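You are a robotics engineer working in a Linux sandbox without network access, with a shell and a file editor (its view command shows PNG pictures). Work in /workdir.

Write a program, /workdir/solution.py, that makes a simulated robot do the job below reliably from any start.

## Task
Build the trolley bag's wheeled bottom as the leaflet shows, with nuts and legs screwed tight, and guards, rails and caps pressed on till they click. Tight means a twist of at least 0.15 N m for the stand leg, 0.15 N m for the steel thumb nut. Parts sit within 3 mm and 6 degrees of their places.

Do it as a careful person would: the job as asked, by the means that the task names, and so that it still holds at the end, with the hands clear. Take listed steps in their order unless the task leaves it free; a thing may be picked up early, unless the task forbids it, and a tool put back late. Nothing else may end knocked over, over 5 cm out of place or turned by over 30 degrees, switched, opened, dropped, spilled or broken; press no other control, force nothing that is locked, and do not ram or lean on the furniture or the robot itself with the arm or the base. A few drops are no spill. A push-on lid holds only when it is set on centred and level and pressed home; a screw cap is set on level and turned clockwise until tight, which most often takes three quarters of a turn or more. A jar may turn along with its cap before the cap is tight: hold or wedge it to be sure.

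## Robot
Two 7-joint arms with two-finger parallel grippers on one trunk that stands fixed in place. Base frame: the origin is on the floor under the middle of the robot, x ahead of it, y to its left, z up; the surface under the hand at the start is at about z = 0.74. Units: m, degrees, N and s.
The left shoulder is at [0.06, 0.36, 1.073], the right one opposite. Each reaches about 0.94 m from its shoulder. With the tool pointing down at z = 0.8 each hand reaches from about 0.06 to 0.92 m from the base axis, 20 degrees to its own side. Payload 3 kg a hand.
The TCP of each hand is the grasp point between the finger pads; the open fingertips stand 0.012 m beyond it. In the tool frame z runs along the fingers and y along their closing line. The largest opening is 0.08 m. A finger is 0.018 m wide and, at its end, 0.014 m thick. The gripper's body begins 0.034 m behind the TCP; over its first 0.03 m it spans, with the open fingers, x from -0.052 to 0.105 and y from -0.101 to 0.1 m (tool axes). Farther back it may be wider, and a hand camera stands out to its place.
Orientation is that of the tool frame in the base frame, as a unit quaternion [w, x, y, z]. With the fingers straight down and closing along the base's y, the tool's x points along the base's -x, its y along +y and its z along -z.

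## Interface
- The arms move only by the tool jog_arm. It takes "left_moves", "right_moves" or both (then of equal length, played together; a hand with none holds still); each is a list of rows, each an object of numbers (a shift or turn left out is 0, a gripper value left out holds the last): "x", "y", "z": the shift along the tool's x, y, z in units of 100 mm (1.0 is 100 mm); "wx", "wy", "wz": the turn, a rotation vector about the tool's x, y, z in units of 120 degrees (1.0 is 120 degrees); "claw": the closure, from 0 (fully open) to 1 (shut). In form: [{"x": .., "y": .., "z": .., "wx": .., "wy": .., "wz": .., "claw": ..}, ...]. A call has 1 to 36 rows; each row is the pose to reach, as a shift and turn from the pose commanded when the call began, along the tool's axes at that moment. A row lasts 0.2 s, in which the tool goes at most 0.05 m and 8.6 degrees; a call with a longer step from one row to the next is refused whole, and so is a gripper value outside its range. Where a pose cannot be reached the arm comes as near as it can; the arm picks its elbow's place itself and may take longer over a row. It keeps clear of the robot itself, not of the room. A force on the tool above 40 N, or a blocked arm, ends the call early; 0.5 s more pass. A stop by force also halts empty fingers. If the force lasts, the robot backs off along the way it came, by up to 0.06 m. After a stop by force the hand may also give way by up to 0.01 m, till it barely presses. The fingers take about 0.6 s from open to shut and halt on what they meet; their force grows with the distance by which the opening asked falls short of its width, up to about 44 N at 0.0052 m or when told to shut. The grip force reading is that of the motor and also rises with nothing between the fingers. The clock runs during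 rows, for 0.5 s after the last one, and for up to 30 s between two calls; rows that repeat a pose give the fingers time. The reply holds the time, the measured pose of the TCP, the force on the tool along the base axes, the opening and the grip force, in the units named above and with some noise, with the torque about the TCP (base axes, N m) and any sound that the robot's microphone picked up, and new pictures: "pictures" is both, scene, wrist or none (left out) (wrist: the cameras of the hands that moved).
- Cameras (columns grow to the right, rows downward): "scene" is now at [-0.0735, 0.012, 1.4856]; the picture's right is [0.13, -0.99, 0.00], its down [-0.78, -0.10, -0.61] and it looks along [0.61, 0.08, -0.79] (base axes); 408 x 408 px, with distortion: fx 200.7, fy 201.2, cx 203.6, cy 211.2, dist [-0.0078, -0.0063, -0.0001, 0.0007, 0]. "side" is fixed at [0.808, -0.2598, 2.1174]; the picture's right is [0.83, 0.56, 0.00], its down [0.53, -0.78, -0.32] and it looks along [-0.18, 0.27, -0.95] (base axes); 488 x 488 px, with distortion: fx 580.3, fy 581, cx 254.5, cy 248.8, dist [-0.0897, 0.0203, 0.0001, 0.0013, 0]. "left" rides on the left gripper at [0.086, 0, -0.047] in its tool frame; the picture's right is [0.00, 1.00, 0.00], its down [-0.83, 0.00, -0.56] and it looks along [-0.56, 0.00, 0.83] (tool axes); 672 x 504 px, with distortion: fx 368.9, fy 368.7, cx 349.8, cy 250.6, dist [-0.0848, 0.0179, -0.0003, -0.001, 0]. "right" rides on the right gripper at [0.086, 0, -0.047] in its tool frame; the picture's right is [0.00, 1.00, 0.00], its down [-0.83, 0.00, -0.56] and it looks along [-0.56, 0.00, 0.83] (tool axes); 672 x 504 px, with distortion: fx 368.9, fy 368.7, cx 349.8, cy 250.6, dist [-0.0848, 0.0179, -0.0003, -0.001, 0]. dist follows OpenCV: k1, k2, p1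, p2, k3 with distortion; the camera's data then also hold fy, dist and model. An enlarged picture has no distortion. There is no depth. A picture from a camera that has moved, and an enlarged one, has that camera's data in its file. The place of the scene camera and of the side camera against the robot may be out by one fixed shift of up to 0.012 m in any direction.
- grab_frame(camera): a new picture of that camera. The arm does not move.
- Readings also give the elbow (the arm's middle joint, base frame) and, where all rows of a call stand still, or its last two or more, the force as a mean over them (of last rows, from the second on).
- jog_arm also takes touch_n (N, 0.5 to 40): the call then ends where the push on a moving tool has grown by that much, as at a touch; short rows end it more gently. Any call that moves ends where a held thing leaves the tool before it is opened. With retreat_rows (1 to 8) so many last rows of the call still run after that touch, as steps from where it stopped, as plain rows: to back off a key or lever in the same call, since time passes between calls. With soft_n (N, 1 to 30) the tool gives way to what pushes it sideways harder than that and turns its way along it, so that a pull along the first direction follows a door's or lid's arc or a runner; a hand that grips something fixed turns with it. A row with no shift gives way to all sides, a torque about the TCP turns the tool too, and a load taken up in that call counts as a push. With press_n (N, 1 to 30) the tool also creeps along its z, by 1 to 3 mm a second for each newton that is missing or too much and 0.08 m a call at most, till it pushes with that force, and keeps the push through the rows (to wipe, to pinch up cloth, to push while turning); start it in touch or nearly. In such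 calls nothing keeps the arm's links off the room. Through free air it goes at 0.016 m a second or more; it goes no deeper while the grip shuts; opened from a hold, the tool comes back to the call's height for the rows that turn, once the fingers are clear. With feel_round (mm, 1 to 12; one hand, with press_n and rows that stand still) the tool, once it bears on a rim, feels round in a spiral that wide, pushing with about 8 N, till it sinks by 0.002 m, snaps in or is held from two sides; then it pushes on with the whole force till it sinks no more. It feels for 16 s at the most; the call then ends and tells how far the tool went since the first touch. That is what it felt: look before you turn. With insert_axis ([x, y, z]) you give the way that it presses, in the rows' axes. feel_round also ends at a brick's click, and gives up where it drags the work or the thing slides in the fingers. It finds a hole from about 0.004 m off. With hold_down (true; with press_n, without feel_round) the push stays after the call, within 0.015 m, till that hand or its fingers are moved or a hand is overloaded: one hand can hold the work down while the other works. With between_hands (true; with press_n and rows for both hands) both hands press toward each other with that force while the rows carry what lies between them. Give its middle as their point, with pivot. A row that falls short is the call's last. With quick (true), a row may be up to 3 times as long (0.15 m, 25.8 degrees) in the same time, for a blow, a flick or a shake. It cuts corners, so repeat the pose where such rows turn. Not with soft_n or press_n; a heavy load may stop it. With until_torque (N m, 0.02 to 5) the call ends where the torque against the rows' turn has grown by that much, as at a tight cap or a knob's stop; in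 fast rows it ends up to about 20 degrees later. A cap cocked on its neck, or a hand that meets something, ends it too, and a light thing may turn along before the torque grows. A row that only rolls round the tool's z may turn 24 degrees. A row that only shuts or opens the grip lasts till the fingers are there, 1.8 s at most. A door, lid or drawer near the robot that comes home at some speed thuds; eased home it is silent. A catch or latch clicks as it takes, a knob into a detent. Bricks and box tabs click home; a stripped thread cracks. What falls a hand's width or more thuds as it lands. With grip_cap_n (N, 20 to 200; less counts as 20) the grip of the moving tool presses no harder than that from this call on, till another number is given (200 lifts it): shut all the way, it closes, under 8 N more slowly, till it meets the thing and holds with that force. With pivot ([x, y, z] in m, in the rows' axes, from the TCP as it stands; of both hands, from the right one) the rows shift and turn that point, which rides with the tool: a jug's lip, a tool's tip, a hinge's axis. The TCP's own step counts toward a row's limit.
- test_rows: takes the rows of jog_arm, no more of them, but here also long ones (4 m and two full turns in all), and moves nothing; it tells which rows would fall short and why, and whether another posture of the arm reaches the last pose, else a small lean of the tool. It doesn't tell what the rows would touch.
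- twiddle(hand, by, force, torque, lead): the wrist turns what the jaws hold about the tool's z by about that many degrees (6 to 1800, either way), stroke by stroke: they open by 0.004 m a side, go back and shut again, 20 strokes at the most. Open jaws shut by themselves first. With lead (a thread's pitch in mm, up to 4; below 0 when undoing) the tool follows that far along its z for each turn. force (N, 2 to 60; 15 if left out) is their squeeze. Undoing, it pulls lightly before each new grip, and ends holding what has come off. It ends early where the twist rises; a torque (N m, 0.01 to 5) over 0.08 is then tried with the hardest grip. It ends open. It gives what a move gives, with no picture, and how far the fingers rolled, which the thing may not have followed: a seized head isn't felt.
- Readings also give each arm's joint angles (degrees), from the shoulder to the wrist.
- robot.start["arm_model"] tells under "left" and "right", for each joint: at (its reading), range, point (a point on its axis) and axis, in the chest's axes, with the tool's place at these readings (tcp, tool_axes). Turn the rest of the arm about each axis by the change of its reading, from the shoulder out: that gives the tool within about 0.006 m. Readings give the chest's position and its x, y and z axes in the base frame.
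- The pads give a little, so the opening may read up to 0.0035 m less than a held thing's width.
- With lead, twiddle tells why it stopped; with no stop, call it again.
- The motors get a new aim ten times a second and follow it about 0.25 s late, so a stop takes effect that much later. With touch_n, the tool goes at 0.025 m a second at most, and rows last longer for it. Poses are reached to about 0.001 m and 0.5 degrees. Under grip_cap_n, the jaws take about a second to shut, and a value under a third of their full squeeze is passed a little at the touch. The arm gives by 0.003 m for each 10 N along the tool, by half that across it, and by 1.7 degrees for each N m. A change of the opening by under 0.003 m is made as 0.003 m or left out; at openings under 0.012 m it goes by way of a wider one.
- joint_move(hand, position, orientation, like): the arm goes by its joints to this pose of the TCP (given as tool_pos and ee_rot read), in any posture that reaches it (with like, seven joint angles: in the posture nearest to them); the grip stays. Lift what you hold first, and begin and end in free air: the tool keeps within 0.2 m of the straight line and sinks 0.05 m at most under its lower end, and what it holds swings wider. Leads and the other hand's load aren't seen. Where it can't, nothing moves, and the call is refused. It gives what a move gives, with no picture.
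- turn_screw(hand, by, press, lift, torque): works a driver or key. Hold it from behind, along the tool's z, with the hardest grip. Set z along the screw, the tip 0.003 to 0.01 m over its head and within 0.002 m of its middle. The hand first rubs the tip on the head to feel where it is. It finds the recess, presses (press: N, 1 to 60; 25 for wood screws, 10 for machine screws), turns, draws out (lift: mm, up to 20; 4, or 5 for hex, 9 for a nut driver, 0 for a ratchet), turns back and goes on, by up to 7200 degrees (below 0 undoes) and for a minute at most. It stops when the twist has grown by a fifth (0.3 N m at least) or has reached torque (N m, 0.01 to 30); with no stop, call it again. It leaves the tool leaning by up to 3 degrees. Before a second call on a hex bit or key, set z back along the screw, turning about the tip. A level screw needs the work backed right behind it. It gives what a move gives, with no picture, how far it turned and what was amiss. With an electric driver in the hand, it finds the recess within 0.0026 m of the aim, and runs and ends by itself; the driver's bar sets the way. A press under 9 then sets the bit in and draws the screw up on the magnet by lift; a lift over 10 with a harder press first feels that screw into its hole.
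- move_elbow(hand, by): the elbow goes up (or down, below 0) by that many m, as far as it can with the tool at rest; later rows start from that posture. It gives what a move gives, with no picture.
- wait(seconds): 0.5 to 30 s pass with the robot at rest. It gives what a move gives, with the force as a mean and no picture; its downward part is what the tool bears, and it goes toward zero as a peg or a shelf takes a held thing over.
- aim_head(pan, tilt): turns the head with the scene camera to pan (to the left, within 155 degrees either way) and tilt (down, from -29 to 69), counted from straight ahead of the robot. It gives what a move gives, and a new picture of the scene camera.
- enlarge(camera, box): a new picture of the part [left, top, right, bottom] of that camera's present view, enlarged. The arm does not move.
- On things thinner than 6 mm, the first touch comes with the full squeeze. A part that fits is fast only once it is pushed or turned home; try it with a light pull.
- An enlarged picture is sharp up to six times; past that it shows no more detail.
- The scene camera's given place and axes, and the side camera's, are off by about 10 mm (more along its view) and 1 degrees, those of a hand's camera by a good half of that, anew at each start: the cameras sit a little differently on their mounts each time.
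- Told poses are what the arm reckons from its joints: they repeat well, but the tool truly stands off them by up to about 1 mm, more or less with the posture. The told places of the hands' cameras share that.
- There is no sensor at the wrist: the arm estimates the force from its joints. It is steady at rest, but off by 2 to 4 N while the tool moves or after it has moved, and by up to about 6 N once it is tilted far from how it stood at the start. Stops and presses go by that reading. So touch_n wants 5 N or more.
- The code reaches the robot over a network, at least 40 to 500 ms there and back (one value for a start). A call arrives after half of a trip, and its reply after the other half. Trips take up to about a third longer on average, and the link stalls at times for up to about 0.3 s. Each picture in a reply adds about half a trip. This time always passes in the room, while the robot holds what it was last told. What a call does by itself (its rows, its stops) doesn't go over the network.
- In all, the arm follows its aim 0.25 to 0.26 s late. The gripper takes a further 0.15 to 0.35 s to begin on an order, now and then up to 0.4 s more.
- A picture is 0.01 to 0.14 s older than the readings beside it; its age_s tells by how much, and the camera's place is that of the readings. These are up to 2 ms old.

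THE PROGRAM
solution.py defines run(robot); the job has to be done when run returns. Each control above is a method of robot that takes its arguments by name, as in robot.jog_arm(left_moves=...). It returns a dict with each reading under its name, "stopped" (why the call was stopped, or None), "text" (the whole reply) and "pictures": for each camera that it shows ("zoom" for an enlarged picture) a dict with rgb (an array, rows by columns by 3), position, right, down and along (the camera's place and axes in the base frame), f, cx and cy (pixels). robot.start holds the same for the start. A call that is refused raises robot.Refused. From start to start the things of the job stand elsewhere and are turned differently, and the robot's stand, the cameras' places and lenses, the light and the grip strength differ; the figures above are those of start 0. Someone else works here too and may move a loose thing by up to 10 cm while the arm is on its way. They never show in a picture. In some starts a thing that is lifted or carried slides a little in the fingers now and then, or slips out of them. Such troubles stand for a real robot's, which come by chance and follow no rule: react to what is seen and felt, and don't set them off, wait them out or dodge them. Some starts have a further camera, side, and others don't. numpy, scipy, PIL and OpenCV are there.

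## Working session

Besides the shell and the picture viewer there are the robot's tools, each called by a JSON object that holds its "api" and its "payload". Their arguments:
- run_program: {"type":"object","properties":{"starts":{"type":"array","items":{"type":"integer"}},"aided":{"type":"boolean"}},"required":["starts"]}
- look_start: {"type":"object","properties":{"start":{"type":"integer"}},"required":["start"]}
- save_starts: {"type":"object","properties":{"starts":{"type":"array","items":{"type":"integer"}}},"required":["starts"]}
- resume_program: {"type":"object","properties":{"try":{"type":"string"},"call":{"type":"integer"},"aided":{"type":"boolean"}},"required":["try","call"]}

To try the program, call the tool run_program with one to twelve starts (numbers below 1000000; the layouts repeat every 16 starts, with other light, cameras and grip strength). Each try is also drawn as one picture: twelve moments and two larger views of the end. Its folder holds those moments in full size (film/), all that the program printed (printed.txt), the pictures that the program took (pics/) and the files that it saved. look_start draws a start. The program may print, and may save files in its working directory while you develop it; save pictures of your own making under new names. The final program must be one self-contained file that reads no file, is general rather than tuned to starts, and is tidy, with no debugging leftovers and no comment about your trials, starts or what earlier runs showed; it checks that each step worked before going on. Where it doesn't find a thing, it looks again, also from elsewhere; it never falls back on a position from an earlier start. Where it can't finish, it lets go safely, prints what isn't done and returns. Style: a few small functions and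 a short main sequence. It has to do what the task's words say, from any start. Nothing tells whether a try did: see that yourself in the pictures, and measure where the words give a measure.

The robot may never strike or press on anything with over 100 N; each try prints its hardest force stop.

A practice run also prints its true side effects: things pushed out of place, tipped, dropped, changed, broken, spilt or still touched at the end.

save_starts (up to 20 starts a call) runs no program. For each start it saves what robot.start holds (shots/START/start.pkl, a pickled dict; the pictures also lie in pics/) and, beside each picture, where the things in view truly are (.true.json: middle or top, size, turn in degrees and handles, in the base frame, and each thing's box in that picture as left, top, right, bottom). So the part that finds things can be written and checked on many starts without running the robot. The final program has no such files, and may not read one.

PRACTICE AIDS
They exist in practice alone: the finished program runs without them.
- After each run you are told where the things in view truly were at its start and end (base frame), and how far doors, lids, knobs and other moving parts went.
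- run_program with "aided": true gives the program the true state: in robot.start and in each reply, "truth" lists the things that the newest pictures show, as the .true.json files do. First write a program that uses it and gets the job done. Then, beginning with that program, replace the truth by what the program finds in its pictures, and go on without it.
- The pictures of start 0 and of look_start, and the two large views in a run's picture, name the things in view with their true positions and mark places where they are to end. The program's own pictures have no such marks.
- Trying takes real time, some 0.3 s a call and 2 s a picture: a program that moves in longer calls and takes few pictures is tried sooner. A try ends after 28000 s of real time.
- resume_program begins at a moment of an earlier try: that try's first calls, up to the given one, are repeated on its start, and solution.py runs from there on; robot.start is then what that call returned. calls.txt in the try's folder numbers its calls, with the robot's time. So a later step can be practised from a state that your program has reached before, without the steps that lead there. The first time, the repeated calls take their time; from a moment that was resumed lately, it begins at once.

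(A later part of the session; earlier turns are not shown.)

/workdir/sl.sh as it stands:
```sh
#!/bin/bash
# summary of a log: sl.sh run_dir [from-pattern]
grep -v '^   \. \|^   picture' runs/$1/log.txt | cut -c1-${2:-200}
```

```bash
cd /workdir; ./sl.sh 018_start0 170 | grep -v '^base\|^measure' | head -150
```

```text
cal right [ 0.0011 -0.0022 -0.0098  0.0011 -0.0092 -0.0099] [0.5763 0.1223 0.7675] [0.88, 0.89, 0.89, 0.86]
cal left [-0.0011  0.0044  0.0087  0.0021  0.0022  0.0068] [0.5779 0.12   0.7686] [0.82, 0.86, 0.84, 0.78]
[('nut', 0.78, 14), ('handle', 0.82, 2), ('rail', 0.92, 3), ('nut', 0.8, 10), ('nut', 0.8, 7), ('nut', 0.78, 19), ('cap', 0.82, 1), ('kick plate', 0.8, 2), ('rail', 0.75,
STATE 0 54.5
plan left True 0.2 [ 0. -0.  0.] [-0. -0. -0.] [613. 230. 768.] 0
taken -0.5 [-0.1  0.4 -0.6 -0.3  0.1 -0.2]
hover held [-0.1 -0.  -0.3 -0.5  0.5 -0. ] [   0.51 2893.74]
lowered [-0.2 -0.4 -0.2]
check cradle [-0.5 -0.2  0.2  0.1  0.6  0.2] [   0.58 2130.09]
STATE 1 93.1
plan left True 0.4 [0. 0. 0.] [0. 0. 0.] [614.  14. 768.] 0
taken -0.5 [ 0.   0.1  0.  -0.1 -0.3 -0.4]
hover held [ 0.3 -0.  -0.2  0.2  0.3 -0.4] [   0.56 2879.07]
lowered [ 0.2 -0.5  0. ]
check cradle [0.1 0.1 0.  0.1 0.6 0.2] [   0.63 2095.99]
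STATE 2 123.3
plan left True 4.4 [-62.  -0.   0.] [30. -0.  0.] [663. 230. 773.] 60
taken -0.1 [ 0.1 -0.4  0.3  0.3 -0.   0. ]
hover held [-0.4  0.   0.4  0.1 -0.6  0. ] [  0.61 512.1 ]
lowered [-0.5 -0.2  6.9]
twists [-0.07  0.33] left -0.04
check nut [-0.3 -0.9 -1.4  0.4 -0.6  0. ] [  0.5  479.21]
STATE 3 311.7
plan right True 5.2 [ 14. -12.   0.] [ 30. -12.   0.] [563. 230. 773.] 45
taken -0.5 [ 0.5 -0.2  0.3  0.2  0.1 -0.1]
hover held [-2.7  0.   0.8  0.1 -1.1 -0. ] [  0.72 381.85]
lowered [ 0.4  0.4 -0.2]
TROUBLE nut the base has moved
[('nut', 0.76, 1), ('nut', 0.81, 3), ('nut', 0.76, 18), ('handle', 0.76, 1), ('rail', 0.91, 2), ('kick plate', 0.66, 1), ('cap', 0.8, 2), ('rail', 0.84, 3), ('nut', 0.44,
plan right True 5.7 [  4. -12.   0.] [ 27. -12.  -0.] [562. 233. 773.] 45
taken -0.5 [-0.3 -0.1 -0.4 -0.  -0.3 -0.1]
hover held [-1.5  0.   1.1  0.  -0.8 -0. ] [  0.75 381.9 ]
lowered [ 0.4 -0.3  6.4]
twists [ 0.08  0.13 -0.05  0.08  0.15  0.05 -0.04  0.18  0.08  0.18 -0.01  0.01  0.04  0.05] left 0.13
twists [ 0.    0.    0.08 -0.08  0.04  0.09  0.06 -0.1  -0.06 -0.25  0.02 -0.01  0.    0.12] left 0.08
twists [0.22 0.09 0.01 0.32] left 0.22
check nut [-0.3 -0.   0.1  0.3 -0.3  0. ] [  0.71 399.84]
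STATE 4 726.8
plan right True 4.3 [17.  0.  0.] [27. -0.  0.] [650.  12. 773.] 45
taken -0.1 [ 0.6  0.3 -0.  -0.  -0.  -0.2]
hover held [-1.7  0.   0.4 -0.  -0.9  0. ] [  0.67 409.39]
lowered [-0.1 -0.1  6.5]
twists [-0.07  0.03  0.04 -0.09 -0.07 -0.01  0.   -0.09 -0.17 -0.01 -0.03 -0.18 -0.08 -0.05] left -0.04
twists [0.35] left 0.12
check nut [-0.3 -0.1  0.5  0.1 -0.3 -0. ] [  0.71 379.63]
STATE 5 957.2
plan right True 4.7 [62. -0.  0.] [27. -0.  0.] [551.  18. 773.] 45
taken -0.8 [ 0.1  1.1  0.5 -0.1 -0.1  0.1]
hover held [-1.1 -0.   0.   0.1 -1.9  0. ] [  0.73 387.6 ]
lowered [-0.3 -0.6  8.1]
twists [0.21 0.3 ] left -0.02
check nut [-0.2 -0.   0.5  0.1 -0.4 -0. ] [  0.69 424.1 ]
STATE 6 1183.8
plan right True 1.0 [90. -0.  0.] [87. -0.  0.] [633. 121. 768.] 0
taken -0.5 [ 0.4  0.1 -0.8 -0.2  0.  -0.2]
hover held [-0.2  0.   0.3  0.1 -0.1 -0.2] [   0.78 1447.51]
lowered [0.4 0.  4.4]
check kick plate [ 0.4 -0.4  0.1 -0.2 -0.2 -0. ] [  0.89 908.66]
STATE 7 1214.4
plan left True 1.0 [-90.  -0.   0.] [-93.  -0.   0.] [651. 120. 772.] 0
taken -0.4 [ 0.6 -0.2  0.  -0.1 -0.1 -0.1]
hover held [-0.1 -0.  -0.3 -0.  -0.8  0.1] [  0.81 751.3 ]
lowered [-0.  -0.2  2.4]
pressed 15 False [ 0.1 -0.3  2.1]
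pressed 22 True [ 0.5 -0.1  1.4]
check rail [ 0.2  0.2  1.  -0.1  0.1 -0.1] [  0.9  767.45]
STATE 8 1258.3
plan right True 2.5 [93. -0.  0.] [87. -0.  0.] [615. 122. 772.] 0
taken -0.4 [ 0.3  0.2  0.2  0.2  0.  -0.1]
hover held [-0.   0.1 -0.5 -0.1  0.5 -0.2] [  0.82 601.7 ]
lowered [-0.   0.5  2.3]
pressed 15 False [0.5 0.7 1.7]
pressed 22 True [0.3 0.8 0.8]
check rail [ 0.3  0.   1.3 -0.  -0.3 -0.1] [  0.87 642.18]
STATE 9 1296.8
plan right True 0.9 [90. -0.  0.] [87. -0.  0.] [514. 129. 768.] 0
taken -0.4 [ 0.   0.3 -0.4 -0.1  0.1  0.1]
hover held [ 0.3  0.1  0.2 -0.1 -0.2  0. ] [   0.75 1096.89]
lowered [ 0.3 -0.3  0.3]
check handle [-0.5  0.2  0.5 -0.3 -0.1 -0. ] [  0.76 888.04]
STATE 10 1324.9
plan right True 0.3 [29. -0.  0.] [87. -0.  0.] [518. 183. 772.] 0
taken -0.8 [ 0.6 -0.7 -0.5  0.  -0.   0.1]
hover held [ 0.4 -0.  -0.6 -0.1  0.5  0. ] [  0.83 254.14]
lowered [ 0.3 -0.2  2.3]
pressed 15 True [0.7 0.1 0.8]
check cap [-0.2 -0.1  0.5 -0.6  0.   0.1] [  0.72 265.57]
STATE 11 1357.1
plan right True 0.9 [29. -0.  0.] [87. -0.  0.] [511.  75. 772.] 0
taken -0.8 [-0.   0.3 -0.5  0.1 -0.3  0.1]
hover held [ 1.  -0.  -0.4  0.1  1.7 -0. ] [  0.82 251.24]
lowered [ 0.1 -0.6  3. ]
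pressed 15 True [ 0.3 -0.6  1.8]
check cap [-0.2 -0.3  1.7  0.1  0.2  0.1] [  0.74 334.24]
STATE 12 1386.7
plan left True 0.5 [-17.  -0.  -0.] [-19.  -0.  -0.] [504. 238. 768.] 0
taken -1.0 [ 0.4 -0.4  0.2 -0.2  0.  -0.2]
hover held [-0.3  0.  -0.4 -0.2  0.1  0. ] [  0.77 750.17]
lowered [0.4 0.4 0.4]
check collar [0.4 0.4 0.6 0.  0.3 0. ] [  0.7  589.36]
STATE 13 1418.2
plan left True 0.4 [75. -0.  0.] [-33.  -0.  -0.] [490.  23. 768.] 0
taken -2.0 [-0.8 -0.2 -0.3  0.  -0.   0.2]
hover held [ 0.7  0.   0.1 -0.2  0.3  0. ] [  0.8  693.71]
lowered [ 1.  -0.3  0. ]
check collar [0.6 0.1 0.7 0.2 0.4 0. ] [  0.74 591.09]
STATE 14 1451.6
TROUBLE leg there is no way to take the leg
[('rail', 0.62, 101), ('wheel', 0.62, 0), ('guard', 0.75, 0), ('guard', 0.78, 1), ('wheel', 0.56, 3), ('leg', 0.56, 1), ('rail', 0.5, 5), ('leg', 0.6, 93)]
plan left True 1.5 [-10.  -0.   0.] [57.  0.  0.] [503. 239. 776.] 150
taken -2.1 [-0.2 -0.5  0.3  0.2  0.1  0.3]
hover held [ 0.4  0.1 -0.2  0.1 -0.2 -0. ] [  0.41 644.08]
lowered [-0.3  0.1  5. ]
twists [0.52] left 0.02
check leg [-0.2 -0.5 -0.1 -0.4  0.3  0.1] [  0.48 720.16]
STATE 15 1618.0
TROUBLE leg there is no way to take the leg
[('rail', 0.62, 101), ('wheel', 0.62, 2), ('guard', 0.77, 0), ('guard', 0.79, 1), ('wheel', 0.58, 2), ('leg', 0.56, 94)]
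TROUBLE leg there is no way to take the leg
[('guard', 0.77, 11), ('wheel', 0.72, 3), ('leg', 0.72, 92), ('rail', 0.55, 141), ('guard', 0.83, 0), ('wheel', 0.72, 1)]
TROUBLE leg there is no way to take the leg
GIVING UP
STATE 16 1744.6
plan left True 0.1 [ 0. -0.  0.] [-6. -0. -0.] [615. 228. 800.] 0
taken -0.7 [-0.2 -0.5  0.2 -0.1 -0.1  0.2]
hover held [ 0.3 -0.1  0.6  0.3  0.1 -0.2] [  0.67 588.54]
host [ 0.7  0.2 -0.1  0.   0.  -0.2] [   0.63 1284.17]
lowered [ 0.1 -1.5  1.2]
check wheel [-0.2  2.   0.4  0.2  0.  -0.1] [  0.83 483.27]
STATE 17 1772.5
plan left True 0.3 [ 0. -0.  0.] [-6.  0.  0.] [595.  13. 800.] 0
taken -0.7 [-0.  -0.3  0.1 -0.   0.1  0. ]
hover held [ 0.1 -0.  -0.6  0.6  0.2  0.1] [  0.73 520.43]
host [ 0.9 -0.5 -0.2  0.   0.   0. ] [   0.62 1271.05]
lowered [ 0.3 -0.3  1.5]
check wheel [-0.4  2.   0.4  0.2  0.1  0. ] [  0.82 481.08]
STATE 18 1802.1
plan left True 0.1 [ 0. -0.  0.] [-6. -0.  0.] [615. 228. 808.] 0
taken -1.0 [ 0.1  0.3 -0.1  0.1  0.3  0.2]
hover held [-0.3 -0.  -0.2  0.2 -0.1  0.1] [   0.78 2030.25]
host [-0.2  0.2 -0.4  0.  -0.  -0.2] [  0.62 997.15]
lowered [-0.1  0.2  2.4]
pressed 15 False [ 0.4 -0.2  2.1]
pressed 22 True [0.2 0.1 1.1]
check guard [ 0.6  0.1  1.1  0.1  0.2 -0.4] [   0.8 1533.7]
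STATE 19 1835.1
plan left True 0.4 [ 0. -0.  0.] [-6. -0. -0.] [595.  13. 808.] 0
taken -1.0 [-0.6 -0.5 -0.4  0.1 -0.2  0.1]
hover held [ 0.2 -0.2 -1.2 -1.5 -0.   0.1] [   0.77 2031.34]
host [ 0.1 -0.4 -0.1 -0.  -0.   0.1] [   0.65 1101.92]
```

View /workdir/runs/018_start0/film.png

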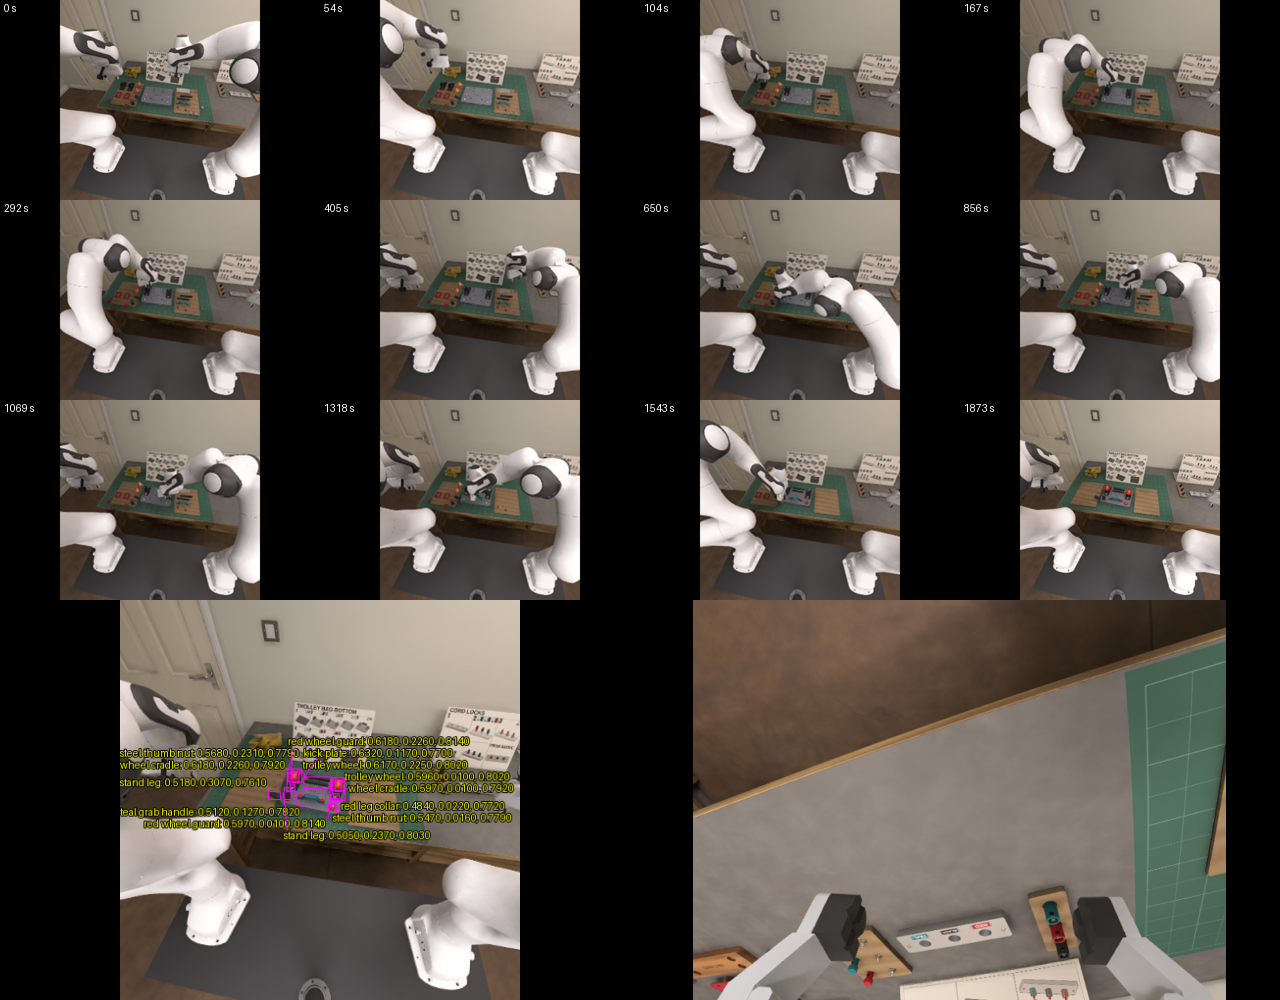

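```bash
cd /workdir
./sl.sh 018_start8 150 | grep -v '^base' | sed -n '/STATE 2 /,/STATE 6 /p'
```

```text
STATE 2 155.9
measure nut [ 718.5 -359.2  745.4] 0.0 1.3 [0.63, 0.79]
plan right False 0.7 [80. -0.  0.] [45.  0.  0.] [539. 119. 768.] 0
measure nut [ 718.1 -359.2  745.8] 0.0 0.7 [0.63, 0.78, 0.76]
taken -0.9 [-0.1 -0.3 -1.5  0.2  0.5 -0.1]
hover held [-1.9 -0.1  1.4 -0.1 -1.3 -0. ] [  0.77 438.22]
lowered [ 1.1  0.7 -1.1]
measure nut [537.5 118.5 773.5] 0.0 1.4 [0.58, 0.7]
plan left True 3.9 [-25.  -0.   0.] [30. -0.  0.] [714. 178. 773.] 60
measure nut [537.3 118.4 773.9] 0.0 0.4 [0.56, 0.68, 0.71]
taken -0.7 [-0.   0.4  0.2 -0.1  0.1 -0.1]
hover held [-2.2 -0.1  1.1  0.  -0.7  0. ] [  0.67 385.31]
lowered [-0.1  0.1  6.8]
twists [ 0.08  0.19 -0.05  0.02  0.09  0.18  0.02  0.13  0.15 -0.07  0.13  0.11  0.05  0.12] left 0.06
twists [ 0.1   0.02 -0.05  0.16  0.05  0.11 -0.08  0.13  0.01 -0.05  0.07  0.03  0.11  0.11] left 0.03
twists [ 0.15  0.09 -0.05 -0.04  0.08  0.14  0.39] left 0.11
check nut [-0.2 -0.   0.6 -0.1 -0.3  0. ] [  0.7  422.12]
STATE 3 420.8
measure nut [ 727.9 -296.5  754. ] 0.0 0.4 [0.71, 0.76]
plan right True 5.1 [  0. -12.  -0.] [ 31. -12.   0.] [612. 176. 773.] 45
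measure nut [ 728.  -296.4  753.7] 0.0 0.5 [0.71, 0.76, 0.72]
taken 0.0 [-0.7  0.1 -0.1 -0.   0.2  0.1]
hover held [-1.9 -0.1  1.4  0.1 -0.7 -0. ] [  0.79 435.11]
lowered [0.4 0.  6.4]
twists [-0.08 -0.19 -0.16 -0.08 -0.04  0.12  0.05  0.01  0.16  0.11 -0.04  0.06  0.11 -0.1 ] left -0.1
twists [ 0.1   0.11  0.07  0.01  0.04  0.19  0.17  0.05 -0.01  0.02  0.18  0.21  0.27] left 0.28
check nut [-0.  -0.4 -4.5  0.2  0.  -0. ] [  0.33 340.21]
TROUBLE nut the nut does not sit in its place
[('nut', 1.0, 0), ('kick plate', 0.75, 0), ('nut', 0.8, 0), ('nut', 0.81, 2), ('handle', 0.82, 1), ('rail', 0.85, 3), ('rail', 0.76, 1), ('guard', 0.7
measure nut [ 474.4 -279.4  753.5] 0.0 2.6 [0.64, 0.7]
plan left True 4.6 [-51.   0.   0.] [31.  0.  0.] [611. 176. 773.] 60
measure nut [ 474.3 -279.7  753.2] 0.0 1.6 [0.61, 0.68]
taken -0.9 [-0.4  0.2  0.1 -0.3  0.1 -0.1]
hover held [-1.  -0.   0.4  0.  -1.3  0. ] [  0.7  379.22]
lowered [ 2.  -0.3 14.9]
hover held [ 0.2 -0.  -1.6  0.  -0.9  0. ] [  0.72 384.4 ]
lowered [ 2.6  0.2 16.9]
hover held [-0.1  0.   0.  -0.  -0.9 -0. ] [  0.72 385.39]
lowered [ 2.8 -0.7 17.1]
lowered [ 0.6  0.3 -1.9]
TROUBLE nut the nut does not go down to its place
[('nut', 1.0, 0), ('guard', 0.83, 0), ('guard', 0.79, 10), ('wheel', 0.76, 5), ('collar', 0.66, 5), ('wheel', 0.81, 1), ('collar', 0.83, 0), ('leg', 0
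measure nut [ 474.8 -279.3  753.4] 0.0 1.4 [0.64, 0.75]
plan left True 5.2 [-60. -12.   0.] [ 30. -12.   0.] [614. 176. 773.] 60
measure nut [ 474.2 -279.   753.7] 0.0 0.6 [0.63, 0.66]
taken -0.2 [ 0.1 -0.3  0.4 -0.2 -0.2  0.1]
hover held [-2.  -0.1  1.2  0.1 -0.9 -0. ] [  0.72 373.09]
lowered [ 0.3 -0.1 14.5]
hover held [-1.  -0.  -2.8 -0.  -0.4  0. ] [  0.76 358.75]
lowered [ 2.2 -0.4 16.7]
hover held [-0.1  0.1 -0.7  0.2 -0.6 -0. ] [  0.79 369.9 ]
lowered [ 1.4 -0.3 17.3]
lowered [ 0.4 -0.9 -2.5]
TROUBLE nut the nut does not go down to its place
GIVING UP
STATE 4 738.0
measure nut [615.1 174.7 775.6] 0.0 5.4 [0.31, 0.35]
TROUBLE nut the nut has moved
[('nut', 1.0, 0), ('guard', 0.8, 0), ('collar', 0.69, 2), ('guard', 0.83, 1), ('collar', 0.7, 1), ('wheel', 0.65, 2), ('leg', 0.74, 95), ('wheel', 0.6
measure nut [ 475.1 -279.9  753.4] 0.0 1.5 [0.61, 0.72]
plan right True 4.2 [13. -0.  0.] [30. -0.  0.] [716. -40. 773.] 45
measure nut [ 474.9 -279.8  753.6] 0.0 0.6 [0.6, 0.7, 0.72]
taken -0.9 [ 0.3  0.4  0.2 -0.1  0.2 -0.4]
hover held [-2.2 -0.   1.2 -0.1 -1.2 -0. ] [  0.76 434.08]
lowered [ 0.1 -0.4  7.3]
twists [-0.16  0.03 -0.08 -0.02  0.13 -0.05  0.13  0.05  0.07  0.02 -0.26 -0.07 -0.31 -0.09] left -0.17
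twists [ 0.01  0.02  0.    0.07  0.19 -0.05 -0.02  0.01  0.18  0.09 -0.21 -0.19 -0.1  -0.04] left -0.06
twists [ 0.08 -0.09 -0.06 -0.12 -0.1  -0.13  0.04  0.03  0.13  0.02 -0.09 -0.09 -0.12 -0.11] left 0.01
twists [-0.16  0.09  0.2   0.22  0.34] left -0.05
check nut [-0.1  0.1  0.4  0.  -0.2 -0. ] [  0.76 382.14]
STATE 5 1075.7
measure nut [616.1 174.2 774.5] 0.0 5.9 [0.3, 0.34]
TROUBLE nut the nut has moved
[('nut', 1.0, 0), ('guard', 0.8, 1), ('collar', 0.68, 5), ('guard', 0.84, 1), ('collar', 0.73, 1), ('leg', 0.75, 95), ('wheel', 0.65, 3), ('wheel', 0.
measure nut [ 650.6 -360.3  745.3] 0.0 1.9 [0.63, 0.76]
plan right True 4.7 [84. -0.  0.] [30. -0.  0.] [616. -41. 773.] 60
measure nut [ 650.4 -360.3  745.5] 0.0 1.3 [0.62, 0.78, 0.74]
taken -0.9 [-0.3  0.6  0.   0.2  0.   0.1]
hover held [-2.4 -0.1  0.7 -0.  -1.1  0. ] [  0.77 433.55]
lowered [ 0.3 -0.3  7.9]
TROUBLE nut a part has come off its thread
[('nut', 1.0, 0), ('nut', 0.38, 99), ('kick plate', 0.85, 2), ('rail', 0.86, 0), ('handle', 0.83, 1), ('rail', 0.76, 6), ('leg', 0.76, 94), ('cap', 0.
measure nut [616.4 173.9 774.4] 0.0 6.0 [0.37, 0.35]
TROUBLE nut the nut has moved
GIVING UP
STATE 6 1245.1
```

```bash
cd /workdir && ./sl.sh 018_start13 150 | grep -v '^base' | sed -n '/STATE 2 /,/STATE 6 /p'
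```

```text
STATE 2 142.8
measure nut [ 468.8 -365.6  752.5] 0.0 7.1 [0.67, 0.57]
plan right True 6.5 [ 1. -0.  0.] [31. -0.  0.] [712.  80. 773.] 60
measure nut [ 468.1 -365.5  753.7] 0.0 0.9 [0.64, 0.66, 0.7]
taken 0.2 [ 0.5 -0.2 -0.3 -0.1 -0.   0.2]
hover held [-0.9 -0.   0.5 -0.  -0.9 -0. ] [  0.65 545.74]
lowered [0.1 0.2 6.4]
twists [0.23 0.2  0.26] left -0.01
check nut [-0.3 -0.2  0.2 -0.1 -0.   0. ] [  0.62 478.45]
STATE 3 326.5
measure nut [ 688.2 -447.4  745.7] 0.0 1.4 [0.67, 0.74]
plan right True 9.2 [ 85. -28.   0.] [ 30. -28.  -0.] [615.  81. 773.] 60
measure nut [ 688.  -447.5  745.9] 0.0 0.6 [0.65, 0.71, 0.57]
taken 0.2 [-0.4 -0.6 -0.  -0.3  0.1 -0. ]
hover held [-0.9 -0.1  0.9 -0.2  0.4  0.1] [  0.85 301.71]
lowered [-0.   0.   5.6]
twists [-0.03  0.04  0.02 -0.08 -0.08 -0.02 -0.03 -0.01  0.03  0.05  0.04 -0.03 -0.05  0.02] left 0.03
twists [-0.01  0.07  0.1   0.15  0.07  0.09  0.19  0.09  0.16  0.15  0.12  0.13  0.1   0.09] left 0.05
twists [ 0.   -0.02 -0.05 -0.06 -0.04 -0.03 -0.06 -0.08 -0.04 -0.1  -0.03 -0.05 -0.07 -0.13] left -0.03
TROUBLE nut a part has come off its thread
[('nut', 0.78, 2), ('nut', 0.74, 3), ('handle', 0.8, 1), ('rail', 0.92, 0), ('rail', 0.93, 1), ('kick plate', 0.66, 1), ('cap', 0.82, 3), ('nut', 0.4,
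measure nut [ 756.2 -406.6  753.8] 0.0 2.4 [0.63, 0.63]
plan right True 4.3 [-9. -0. -0.] [27. -0.  0.] [628.  84. 773.] 45
measure nut [ 756.1 -406.5  754. ] 0.0 0.8 [0.66, 0.68, 0.67]
taken -0.8 [ 0.   0.  -0.2 -0.  -0.1  0.2]
hover held [-1.1 -0.   0.3 -0.  -0.7 -0. ] [  0.66 507.35]
lowered [-0.2  0.2 -0.5]
TROUBLE nut the base has moved
[('rail', 0.65, 6), ('kick plate', 0.83, 1), ('handle', 0.78, 1), ('rail', 0.78, 2), ('nut', 0.8, 1), ('nut', 0.77, 3), ('cap', 0.85, 1), ('nut', 0.5,
TROUBLE nut the nut is no longer where it was
GIVING UP
STATE 4 850.6
measure nut [ 684.4 -398.6  753.7] 0.0 0.7 [0.64, 0.69]
plan right True 4.0 [ 0. -0.  0.] [27. -0.  0.] [ 718. -130.  773.] 60
measure nut [ 684.4 -398.6  753.8] 0.0 0.6 [0.65, 0.69, 0.66]
taken -0.8 [ 0.3  0.4 -0.3 -0.  -0.  -0.1]
hover held [-1.2 -0.   1.1 -0.  -1.2 -0. ] [  0.74 506.1 ]
lowered [-0.2 -0.1  8.5]
twists [0.17 0.36] left 0.01
check nut [-0.4 -0.2  1.   0.  -0.2  0. ] [  0.65 532.32]
STATE 5 1039.3
measure nut [ 756.1 -406.6  754. ] 0.0 1.9 [0.65, 0.66]
plan right True 4.5 [-5.  0. -0.] [27. -0.  0.] [ 618. -126.  773.] 60
measure nut [ 756.  -406.5  754.4] 0.0 0.6 [0.66, 0.71, 0.64]
taken -0.5 [ 0.1  1.  -0.1 -0.  -0.3 -0.1]
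hover held [-1.3 -0.   0.6  0.2 -0.9  0. ] [  0.69 537.33]
lowered [0.2 0.5 7. ]
twists [0.12 0.   0.03 0.14 0.1  0.18 0.25 0.17 0.11 0.2  0.07 0.09 0.07 0.  ] left -0.06
twists [0.12 0.13 0.07 0.06 0.27] left 0.11
check nut [-0.5 -0.1  0.9  0.1 -0.2  0. ] [  0.7  523.13]
STATE 6 1256.6
```

```bash
cd /workdir && sed -n '/STATE 3 /,/STATE 4 /p' runs/018_start13/log.txt | sed 's/the commanded pose.*//; s/stopped in row/STOP/; s/(right hand): the torque.*//' | cut -c1-150 | sed -n '28,175p'
```

```text
   . 362.8 r 9 {'until_torque': 0.3} [609.7  82.9 793.8] [-30.2 -28.5  -0.4] [-1.1, -0.2, 1.5] -0.05 0.0244
   . 364.0 r 1  [609.5  83.3 794. ] [-30.2 -28.5  -0.4] [-0.3, 0.8, 1.0] -0.01 0.0304
   . 366.5 r 8  [609.3  77.9 791.8] [ 29.5 -28.5  -0.5] [0.8, -1.3, -2.0] 0.03 0.0304
   . 367.9 r 1  [608.9  78.2 791.9] [ 29.8 -28.5  -0.5] [0.5, -1.4, -2.4] -0.03 0.0238
   . 373.6 r 20 {'until_torque': 0.25} [609.2  78.3 792. ] [ 29.7 -28.7  -0.3] [-1.5, 0.1, -1.0] -0.13 0.0244
   . 374.6 r 1  [609.2  78.3 792. ] [ 29.7 -28.7  -0.3] [-1.4, 0.4, -0.7] -0.13 0.0244
   . 381.0 r 20 {'until_torque': 0.25} [609.3  78.1 791.4] [ 29.8 -28.4  -0.3] [0.6, -0.1, -1.4] -0.09 0.0248
   . 382.1 r 1  [609.3  78.1 791.4] [ 29.8 -28.4  -0.3] [0.6, -0.2, -1.3] -0.1 0.0248
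   . 388.5 r 20 {'until_torque': 0.25} [609.1  78.1 791.4] [ 29.6 -28.6  -0.2] [-0.3, 0.3, -2.3] 0.01 0.0238
   . 389.5 r 1  [609.1  78.1 791.4] [ 29.6 -28.6  -0.2] [-0.3, 0.4, -2.4] 0.0 0.0238
   . 395.2 r 20 {'until_torque': 0.25} [609.3  78.1 791.4] [ 29.8 -28.7  -0.3] [0.2, 0.0, -2.7] -0.04 0.0244
   . 396.2 r 1  [609.3  78.2 791.4] [ 29.8 -28.7  -0.3] [0.4, -0.1, -2.7] -0.04 0.0244
   . 402.6 r 20 {'until_torque': 0.25} [608.8  77.3 791.8] [ 29.7 -28.5  -0.5] [-0.8, -1.2, -1.1] -0.18 0.0244
   . 403.5 r 1  [608.8  77.4 791.8] [ 29.7 -28.5  -0.5] [-0.6, -1.6, -1.1] -0.18 0.0244
   . 409.9 r 20 {'until_torque': 0.25} [609.2  77.7 791.1] [ 29.9 -28.7  -0.5] [0.8, -0.1, -1.3] -0.04 0.0238
   . 410.8 r 1  [609.2  77.7 791.1] [ 29.8 -28.6  -0.4] [1.0, 0.0, -1.1] -0.05 0.0238
   . 417.6 r 20 {'until_torque': 0.25} [609.7  78.1 791.8] [ 29.6 -28.6  -0.4] [-0.7, -0.8, -2.5] 0.02 0.0244
   . 418.6 r 1  [609.7  78.1 791.8] [ 29.6 -28.6  -0.4] [-0.7, -1.0, -2.4] 0.02 0.0244
   . 424.5 r 20 {'until_torque': 0.25} [609.6  78.1 792.2] [ 30.  -28.5  -0.5] [-0.3, -0.2, -1.7] 0.01 0.0244
   . 425.6 r 1  [609.6  78.1 792.2] [ 30.  -28.5  -0.5] [-0.1, -0.1, -1.5] 0.0 0.0244
   . 431.5 r 20 {'until_torque': 0.25} [609.2  77.9 791.5] [ 30.  -28.5  -0.6] [-1.0, 0.3, -0.3] -0.16 0.0238
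   . 432.6 r 1  [609.2  77.9 791.5] [ 30.  -28.5  -0.6] [-0.9, 0.8, 0.0] -0.19 0.0238
   . 435.8 r 20 {'until_torque': 0.25} [610.   83.5 789. ] [-30.3 -28.4  -0.7] [-0.5, 0.7, 1.6] 0.03 0.0307 STOP 11 
   . 436.8 r 1  [610.   83.6 789.1] [-30.3 -28.4  -0.7] [-0.6, 0.6, 1.4] 0.06 0.0307
   . 439.1 r 8  [608.6  78.3 791.7] [ 30.2 -28.8  -0.5] [0.5, -0.2, -3.0] -0.01 0.0307
   . 440.1 r 1  [609.1  77.  791.8] [ 30.  -28.7  -0.3] [0.6, -0.3, -3.3] -0.13 0.0307
   . 441.0 r 1  [609.   77.8 791.6] [ 29.9 -28.6  -0.3] [1.6, -1.0, -2.1] -0.08 0.0307
   . 442.0 r 1  [608.3  78.3 791.1] [ 27.6 -28.5  -0.1] [0.2, -0.7, -0.8] 0.0 0.0307
   . 443.4 r 1  [609.   77.9 791.3] [ 27.7 -28.6  -0.1] [0.2, -0.7, -0.9] 0.0 0.0244
   . 444.3 r 1  [609.   77.9 791.3] [ 27.7 -28.6  -0.1] [0.1, -0.9, 0.9] 0.0 0.0244
   . 445.3 r 1  [608.9  78.1 791.3] [ 25.6 -28.6  -0.2] [0.6, -0.3, 1.4] -0.03 0.0244
   . 446.2 r 1  [608.8  78.4 791.3] [ 22.8 -28.6  -0.4] [0.7, 0.1, 1.6] 0.04 0.0244
   . 447.2 r 1  [608.6  78.5 791.1] [ 20.  -28.7  -0.2] [0.9, 0.9, 2.0] 0.02 0.0244
   . 448.1 r 1  [608.5  78.8 791.1] [ 17.8 -28.7  -0.4] [0.9, -0.3, 1.4] -0.08 0.0244
   . 449.1 r 1  [608.4  79.1 791.1] [ 15.3 -28.7  -0.4] [0.7, -0.2, 2.4] -0.08 0.0244
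   . 450.0 r 1  [608.3  79.3 791.1] [ 13.  -28.7  -0.5] [0.4, 0.5, 1.5] -0.02 0.0244
   . 451.0 r 1  [608.3  79.7 791.1] [ 10.5 -28.7  -0.4] [1.0, -0.4, 2.0] -0.03 0.0244
   . 452.0 r 1  [608.3  80.  791.1] [  8.  -28.8  -0.6] [1.7, 0.5, 2.4] -0.01 0.0244
   . 452.9 r 1  [608.2  80.2 791.1] [  5.6 -28.8  -0.6] [1.0, 0.3, 2.7] 0.03 0.0244
   . 453.9 r 1  [608.2  80.6 791.3] [  3.1 -28.8  -0.7] [1.0, -1.4, 0.5] 0.05 0.0244
   . 454.8 r 1  [608.2  80.9 791.3] [  0.2 -28.7  -0.4] [1.9, 0.5, -0.4] 0.04 0.0244
   . 455.8 r 1  [608.3  81.1 791.1] [ -1.9 -28.7  -0.3] [1.2, 0.9, -0.6] -0.03 0.0244
   . 456.7 r 1  [608.3  81.4 791.1] [ -4.6 -28.6  -0.5] [0.8, -0.6, 0.3] -0.05 0.0244
   . 457.7 r 1  [608.3  81.8 791.1] [ -6.9 -28.7  -0.5] [-0.1, 0.1, 2.3] 0.02 0.0244
   . 459.4 r 1  [608.3  81.8 790.2] [ -7.3 -28.7  -0.5] [0.0, 0.4, 0.1] 0.03 0.0304
twists [-0.03  0.04  0.02 -0.08 -0.08 -0.02 -0.03 -0.01  0.03  0.05  0.04 -0.03 -0.05  0.02] left 0.03
   . 460.3 r 1  [608.3  81.7 790.2] [ -7.3 -28.7  -0.5] [0.0, 0.4, 0.1] 0.02 0.0304
   . 462.2 r 5  [608.7  77.5 791.7] [ 30.  -28.2  -0.4] [0.3, -1.3, -3.0] -0.06 0.0304
   . 463.4 r 1  [608.7  77.6 791.7] [ 29.8 -28.2  -0.2] [0.0, -1.3, -2.9] -0.04 0.0244
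   . 469.9 r 20 {'until_torque': 0.25} [608.5  78.2 792.2] [ 29.7 -28.4   0.1] [-1.3, 1.0, -2.0] -0.1 0.0244
   . 470.9 r 1  [608.5  78.2 792.2] [ 29.7 -28.4   0.1] [-1.5, 1.5, -2.1] -0.11 0.0244
   . 478.0 r 20 {'until_torque': 0.25} [609.3  78.2 791.7] [ 30.  -28.5  -0.3] [-0.9, -0.9, -0.9] -0.09 0.0238
   . 479.0 r 1  [609.3  78.2 791.7] [ 30.  -28.5  -0.3] [-0.9, -0.9, -0.8] -0.1 0.0238
   . 485.6 r 20 {'until_torque': 0.25} [609.2  77.9 791.5] [ 29.7 -28.4  -0.1] [-0.1, -1.0, -0.8] -0.18 0.0244
   . 486.6 r 1  [609.2  77.9 791.5] [ 29.7 -28.4  -0.1] [-0.1, -1.0, -0.7] -0.17 0.0244
   . 489.7 r 20 {'until_torque': 0.25} [609.   84.1 790. ] [-30.3 -28.6  -0.1] [0.1, 0.0, 0.1] 0.11 0.0304 STOP 11 
   . 490.6 r 1  [609.1  84.2 790.1] [-30.3 -28.6  -0.1] [0.1, 0.0, 0.4] 0.11 0.0304
   . 493.2 r 8  [609.2  77.5 791.6] [ 29.9 -28.5  -0.7] [-0.8, -0.2, -0.9] -0.07 0.0304
   . 494.1 r 1  [608.8  78.2 791.6] [ 27.9 -28.4  -0.5] [-0.5, 0.0, -1.3] -0.13 0.0304
   . 495.5 r 1  [608.9  78.2 791.6] [ 27.9 -28.4  -0.5] [0.3, -0.2, -1.0] -0.06 0.0241
   . 496.5 r 1  [608.9  78.2 791.6] [ 28.  -28.5  -0.5] [0.0, -0.2, 1.2] -0.08 0.0241
   . 497.5 r 1  [608.7  78.5 791.6] [ 25.4 -28.5  -0.6] [-0.9, -2.1, 1.4] -0.14 0.0241
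   . 498.5 r 1  [608.6  78.7 791.6] [ 22.7 -28.6  -0.4] [-0.7, 0.6, 2.4] -0.06 0.0241
   . 499.5 r 1  [608.4  79.1 791.6] [ 20.6 -28.8  -0.5] [0.6, -1.2, 1.9] -0.03 0.0241
   . 500.5 r 1  [608.4  79.4 791.6] [ 17.8 -28.4  -0.3] [0.6, 0.0, 2.3] 0.02 0.0241
   . 501.4 r 1  [608.2  79.5 791.3] [ 15.3 -28.5  -0.3] [-0.5, 0.9, 1.6] -0.06 0.0241
   . 502.4 r 1  [608.1  79.8 791.3] [ 12.9 -28.5  -0.3] [-0.1, 1.1, 1.9] -0.04 0.0241
   . 503.3 r 1  [608.1  80.2 791.5] [ 10.2 -28.6  -0.3] [0.6, 1.0, 2.7] 0.06 0.0241
   . 504.2 r 1  [608.   80.5 791.4] [  7.7 -28.6  -0.5] [0.1, 0.2, 3.1] -0.04 0.0241
   . 505.2 r 1  [607.8  80.9 791.5] [  5.5 -28.6  -0.6] [-0.2, -0.2, 1.9] 0.03 0.0241
   . 506.2 r 1  [607.8  81.2 791.4] [  2.7 -28.6  -0.6] [0.6, 0.4, 1.5] 0.02 0.0241
   . 507.1 r 1  [607.8  81.5 791.5] [  0.5 -28.7  -0.6] [0.4, 0.9, 2.0] -0.01 0.0241
   . 508.1 r 1  [607.7  81.8 791.4] [ -2.6 -28.9  -0. ] [-1.0, 0.9, 2.2] 0.0 0.0238
   . 509.0 r 1  [607.7  82.  791.2] [ -4.9 -28.6  -0.3] [0.1, -0.8, 1.5] -0.03 0.0238
   . 509.9 r 1  [607.6  82.4 791.2] [ -7.1 -28.7  -0.3] [-1.1, 0.6, 1.4] -0.04 0.0238
   . 511.6 r 1  [607.6  81.8 790.5] [ -7.3 -28.7  -0.3] [-0.4, 0.4, -2.3] -0.08 0.031
twists [-0.01  0.07  0.1   0.15  0.07  0.09  0.19  0.09  0.16  0.15  0.12  0.13  0.1   0.09] left 0.05
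   . 512.6 r 1  [607.6  81.7 790.5] [ -7.3 -28.7  -0.3] [-0.3, 0.3, -2.3] -0.08 0.031
   . 514.3 r 5  [609.5  78.2 791.9] [ 30.1 -28.2  -0.5] [0.0, 0.2, -2.7] -0.03 0.031
   . 515.3 r 1  [609.7  76.9 791.7] [ 30.  -28.   -0.4] [0.0, 0.2, -1.7] 0.0 0.031
   . 516.3 r 1  [608.8  77.8 791.7] [ 29.8 -28.   -0.4] [-0.1, -0.3, -1.5] 0.05 0.031
   . 517.7 r 1  [608.5  78.  791.6] [ 29.6 -28.2   0.1] [-0.7, -0.2, -2.2] -0.03 0.0238
   . 523.6 r 20 {'until_torque': 0.25} [609.1  77.6 791.9] [ 29.8 -28.3  -0.5] [1.0, -0.2, -2.8] -0.1 0.0238
   . 524.7 r 1  [609.1  77.6 791.9] [ 29.9 -28.2  -0.5] [1.4, -0.5, -2.7] -0.06 0.0238
   . 530.3 r 20 {'until_torque': 0.25} [608.7  78.  791.5] [ 29.8 -28.5  -0.3] [-0.7, 2.1, -1.4] -0.07 0.0244
   . 531.5 r 1  [608.7  77.9 791.5] [ 29.8 -28.5  -0.2] [-0.7, 2.5, -1.1] -0.07 0.0244
   . 538.6 r 20 {'until_torque': 0.25} [608.4  78.1 792. ] [ 29.7 -28.3  -0.2] [-1.2, 0.4, -2.8] -0.07 0.0238
   . 539.6 r 1  [608.4  78.1 792. ] [ 29.7 -28.3  -0.2] [-1.4, 1.1, -2.8] -0.08 0.0238
   . 545.9 r 20 {'until_torque': 0.25} [608.7  77.7 791.4] [ 29.8 -28.   -0.4] [0.2, 0.3, -0.7] -0.02 0.0238
   . 546.9 r 1  [608.7  77.7 791.4] [ 29.8 -28.   -0.4] [0.4, 0.2, -0.6] -0.02 0.0238
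   . 552.6 r 20 {'until_torque': 0.25} [608.6  77.8 791.4] [ 29.7 -28.6  -0.3] [-0.4, 0.6, -1.8] -0.16 0.0244
   . 553.7 r 1  [608.6  77.8 791.4] [ 29.7 -28.6  -0.3] [-0.3, 0.6, -1.8] -0.16 0.0244
   . 560.1 r 20 {'until_torque': 0.25} [609.   77.9 792. ] [ 29.4 -28.2  -0.2] [-1.0, -0.1, -1.4] -0.16 0.0238
   . 561.2 r 1  [609.   77.9 792. ] [ 29.4 -28.2  -0.2] [-0.8, 0.1, -1.2] -0.18 0.0238
   . 567.8 r 20 {'until_torque': 0.25} [608.6  77.1 791.7] [ 29.9 -28.4  -0.5] [0.8, -0.3, -1.7] -0.1 0.0241
   . 568.8 r 1  [608.6  77.1 791.7] [ 29.9 -28.4  -0.5] [1.1, -0.5, -1.5] -0.09 0.0241
   . 575.5 r 20 {'until_torque': 0.25} [608.8  77.4 791.5] [ 29.7 -28.5  -0.5] [1.0, -1.2, -2.0] -0.05 0.0244
   . 576.5 r 1  [608.8  77.4 791.5] [ 29.7 -28.5  -0.5] [1.3, -1.5, -2.0] -0.06 0.0244
   . 583.3 r 20 {'until_torque': 0.25} [608.6  77.3 791.6] [ 29.6 -28.3  -0.1] [-0.4, 1.5, -1.6] -0.07 0.0238
   . 584.3 r 1  [608.6  77.3 791.6] [ 29.6 -28.3  -0.1] [-0.4, 1.7, -1.6] -0.09 0.0238
   . 591.2 r 20 {'until_torque': 0.25} [608.9  78.  791.9] [ 29.9 -28.3  -0.5] [0.1, 0.0, -1.3] -0.07 0.0241
   . 592.1 r 1  [608.9  78.  791.9] [ 29.9 -28.3  -0.5] [0.3, -0.2, -1.0] -0.05 0.0241
   . 599.1 r 20 {'until_torque': 0.25} [608.8  77.7 791.5] [ 30.  -28.2  -0.4] [-0.9, 0.1, -2.5] -0.13 0.0244
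   . 600.0 r 1  [608.8  77.7 791.5] [ 29.9 -28.3  -0.4] [-0.7, 0.0, -2.4] -0.11 0.0244
   . 606.2 r 20 {'until_torque': 0.25} [608.2  77.6 792.1] [ 29.6 -28.5  -0.4] [0.3, 0.5, -1.5] -0.06 0.0234
   . 607.2 r 1  [608.2  77.6 792.1] [ 29.6 -28.5  -0.4] [-0.2, 0.8, -1.3] -0.09 0.0234
   . 613.5 r 20 {'until_torque': 0.25} [608.5  77.3 791.7] [ 29.6 -28.5  -0.2] [-1.0, -0.6, -1.4] -0.15 0.0241
   . 614.5 r 1  [608.5  77.3 791.7] [ 29.6 -28.5  -0.2] [-0.7, -0.8, -1.2] -0.13 0.0241
   . 620.6 r 20 {'until_torque': 0.25} [608.5  78.  791.7] [ 29.9 -28.3  -0.4] [-0.7, 0.2, -1.7] -0.04 0.0241
   . 621.6 r 1  [608.5  78.  791.7] [ 29.9 -28.3  -0.4] [-0.8, 1.0, -1.4] -0.03 0.0241
   . 627.7 r 20 {'until_torque': 0.25} [608.6  77.4 791.4] [ 29.7 -28.4  -0.2] [0.7, -0.5, -2.0] -0.1 0.0234
   . 628.7 r 1  [608.6  77.4 791.4] [ 29.7 -28.4  -0.2] [0.9, -1.1, -2.0] -0.07 0.0234
   . 635.3 r 20 {'until_torque': 0.25} [609.1  78.3 791.6] [ 29.8 -28.1  -0.5] [0.3, 0.5, -1.4] -0.07 0.0241
   . 636.2 r 1  [609.1  78.3 791.6] [ 29.8 -28.1  -0.5] [0.4, 0.7, -1.3] -0.07 0.0241
   . 643.0 r 20 {'until_torque': 0.25} [608.2  77.5 791.9] [ 29.6 -28.2  -0.4] [-0.8, -0.6, -1.5] -0.08 0.0234
   . 644.0 r 1  [608.2  77.5 791.9] [ 29.6 -28.2  -0.4] [-1.3, -0.4, -1.4] -0.07 0.0234
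   . 650.5 r 20 {'until_torque': 0.25} [608.6  77.4 791.7] [ 29.9 -28.5  -0.4] [0.3, -1.3, -0.2] 0.04 0.0234
   . 651.6 r 1  [608.6  77.4 791.7] [ 29.9 -28.5  -0.4] [0.4, -1.7, -0.6] 0.04 0.0234
   . 658.0 r 20 {'until_torque': 0.25} [609.   77.1 791.3] [ 29.9 -28.3  -0.4] [-0.6, -1.9, -0.9] -0.05 0.0234
   . 659.0 r 1  [609.   77.1 791.3] [ 29.9 -28.3  -0.4] [-0.2, -2.1, -0.8] -0.08 0.0234
   . 664.9 r 20 {'until_torque': 0.25} [608.   77.9 794.6] [ 29.7 -28.3  -0.4] [-0.9, -0.4, -1.9] -0.15 0.0 STOP 20 (right hand): the held thing left 
   . 666.1 r 1  [608.   77.8 794.6] [ 29.7 -28.3  -0.4] [0.2, -0.1, -2.6] -0.1 0.031
   . 667.2 r 1  [609.1  77.9 791.7] [ 29.7 -28.3  -0.4] [0.4, -0.4, -1.6] -0.08 0.031
   . 668.1 r 1  [609.5  78.3 792. ] [ 27.4 -28.5   0.2] [0.8, -1.1, -1.4] 0.05 0.031
   . 669.7 r 1  [608.9  78.4 793.1] [ 27.6 -28.7  -0.4] [-0.6, -1.0, 3.2] -0.11 0.0
   . 670.6 r 1  [608.9  78.4 793. ] [ 27.5 -28.7  -0.2] [-1.3, -1.5, 5.5] -0.14 0.0
   . 671.6 r 1  [608.7  78.5 793. ] [ 25.6 -28.8  -0.4] [0.1, -1.3, 3.4] 0.05 0.0
   . 672.5 r 1  [608.8  78.8 793. ] [ 22.5 -28.6  -0.1] [0.9, -1.2, 3.3] 0.03 0.0
   . 673.5 r 1  [608.5  78.9 793. ] [ 20.3 -28.8   0. ] [-1.9, -0.4, 6.3] 0.0 0.0
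   . 674.4 r 1  [608.6  79.3 793. ] [ 17.6 -28.5  -0.2] [-0.4, -0.3, 5.2] -0.01 0.0
   . 675.4 r 1  [608.1  79.5 793. ] [ 15.5 -28.8  -0.2] [-2.2, -1.1, 4.5] 0.01 0.0
   . 676.4 r 1  [608.5  79.9 793.1] [ 12.6 -29.    0.1] [-1.8, -0.3, 4.7] 0.02 0.0
   . 677.3 r 1  [608.3  80.1 793. ] [ 10.2 -28.8  -0.1] [-2.0, -1.4, 5.5] -0.01 0.0
   . 678.3 r 1  [608.1  80.3 792.9] [  7.9 -28.9  -0.1] [-0.4, -1.1, 5.3] -0.03 0.0
   . 679.2 r 1  [608.3  80.6 793. ] [  5.3 -28.7  -0.5] [0.3, 0.3, 3.1] 0.01 0.0
   . 680.2 r 1  [608.   80.9 792.9] [  2.6 -29.   -0.4] [-2.2, -0.7, 4.9] -0.05 0.0
   . 681.2 r 1  [608.4  81.3 793.1] [  0.1 -28.6  -0.4] [-4.0, -0.9, 3.9] 0.02 0.0
   . 682.1 r 1  [608.1  81.6 793. ] [ -2.4 -28.9  -0.2] [-3.2, -1.5, 4.0] 0.0 0.0
   . 683.1 r 1  [607.9  82.2 792.8] [ -4.5 -28.7  -0.3] [-2.1, -1.4, 4.1] -0.02 0.0
   . 684.1 r 1  [607.9  82.5 792.7] [ -7.1 -28.8  -0.1] [-2.2, -0.6, 5.4] -0.08 0.0
   . 685.9 r 1  [607.8  82.3 792.7] [ -7.  -28.8  -0.2] [-1.2, -0.5, 0.2] 0.02 0.031
twists [ 0.   -0.02 -0.05 -0.06 -0.04 -0.03 -0.06 -0.08 -0.04 -0.1  -0.03 -0.05 -0.07 -0.13] left -0.03
   . 686.9 r 1  [607.8  82.3 792.7] [ -7.  -28.8  -0.2] [-1.0, -0.6, 0.4] 0.02 0.031
   . 688.6 r 5  [609.5  77.9 789.4] [ 29.5 -28.4  -0.3] [0.0, 0.4, -2.4] -0.03 0.031
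   . 689.5 r 1  [610.3  77.6 791.6] [ 29.4 -28.2  -0.2] [-0.2, -0.1, -2.5] -0.05 0.031
   . 690.5 r 1  [609.1  77.4 791.3] [ 29.4 -28.2  -0.2] [-0.4, -0.7, -2.3] -0.03 0.031
   . 692.1 r 1  [609.   77.5 791.5] [ 29.4 -28.2  -0.2] [-0.5, -0.3, -1.5] -0.01 0.0
   . 693.4 r 1  [609.   77.5 791.4] [ 29.4 -28.2  -0.2] [-0.6, -0.3, -2.0] -0.03 0.0079
```

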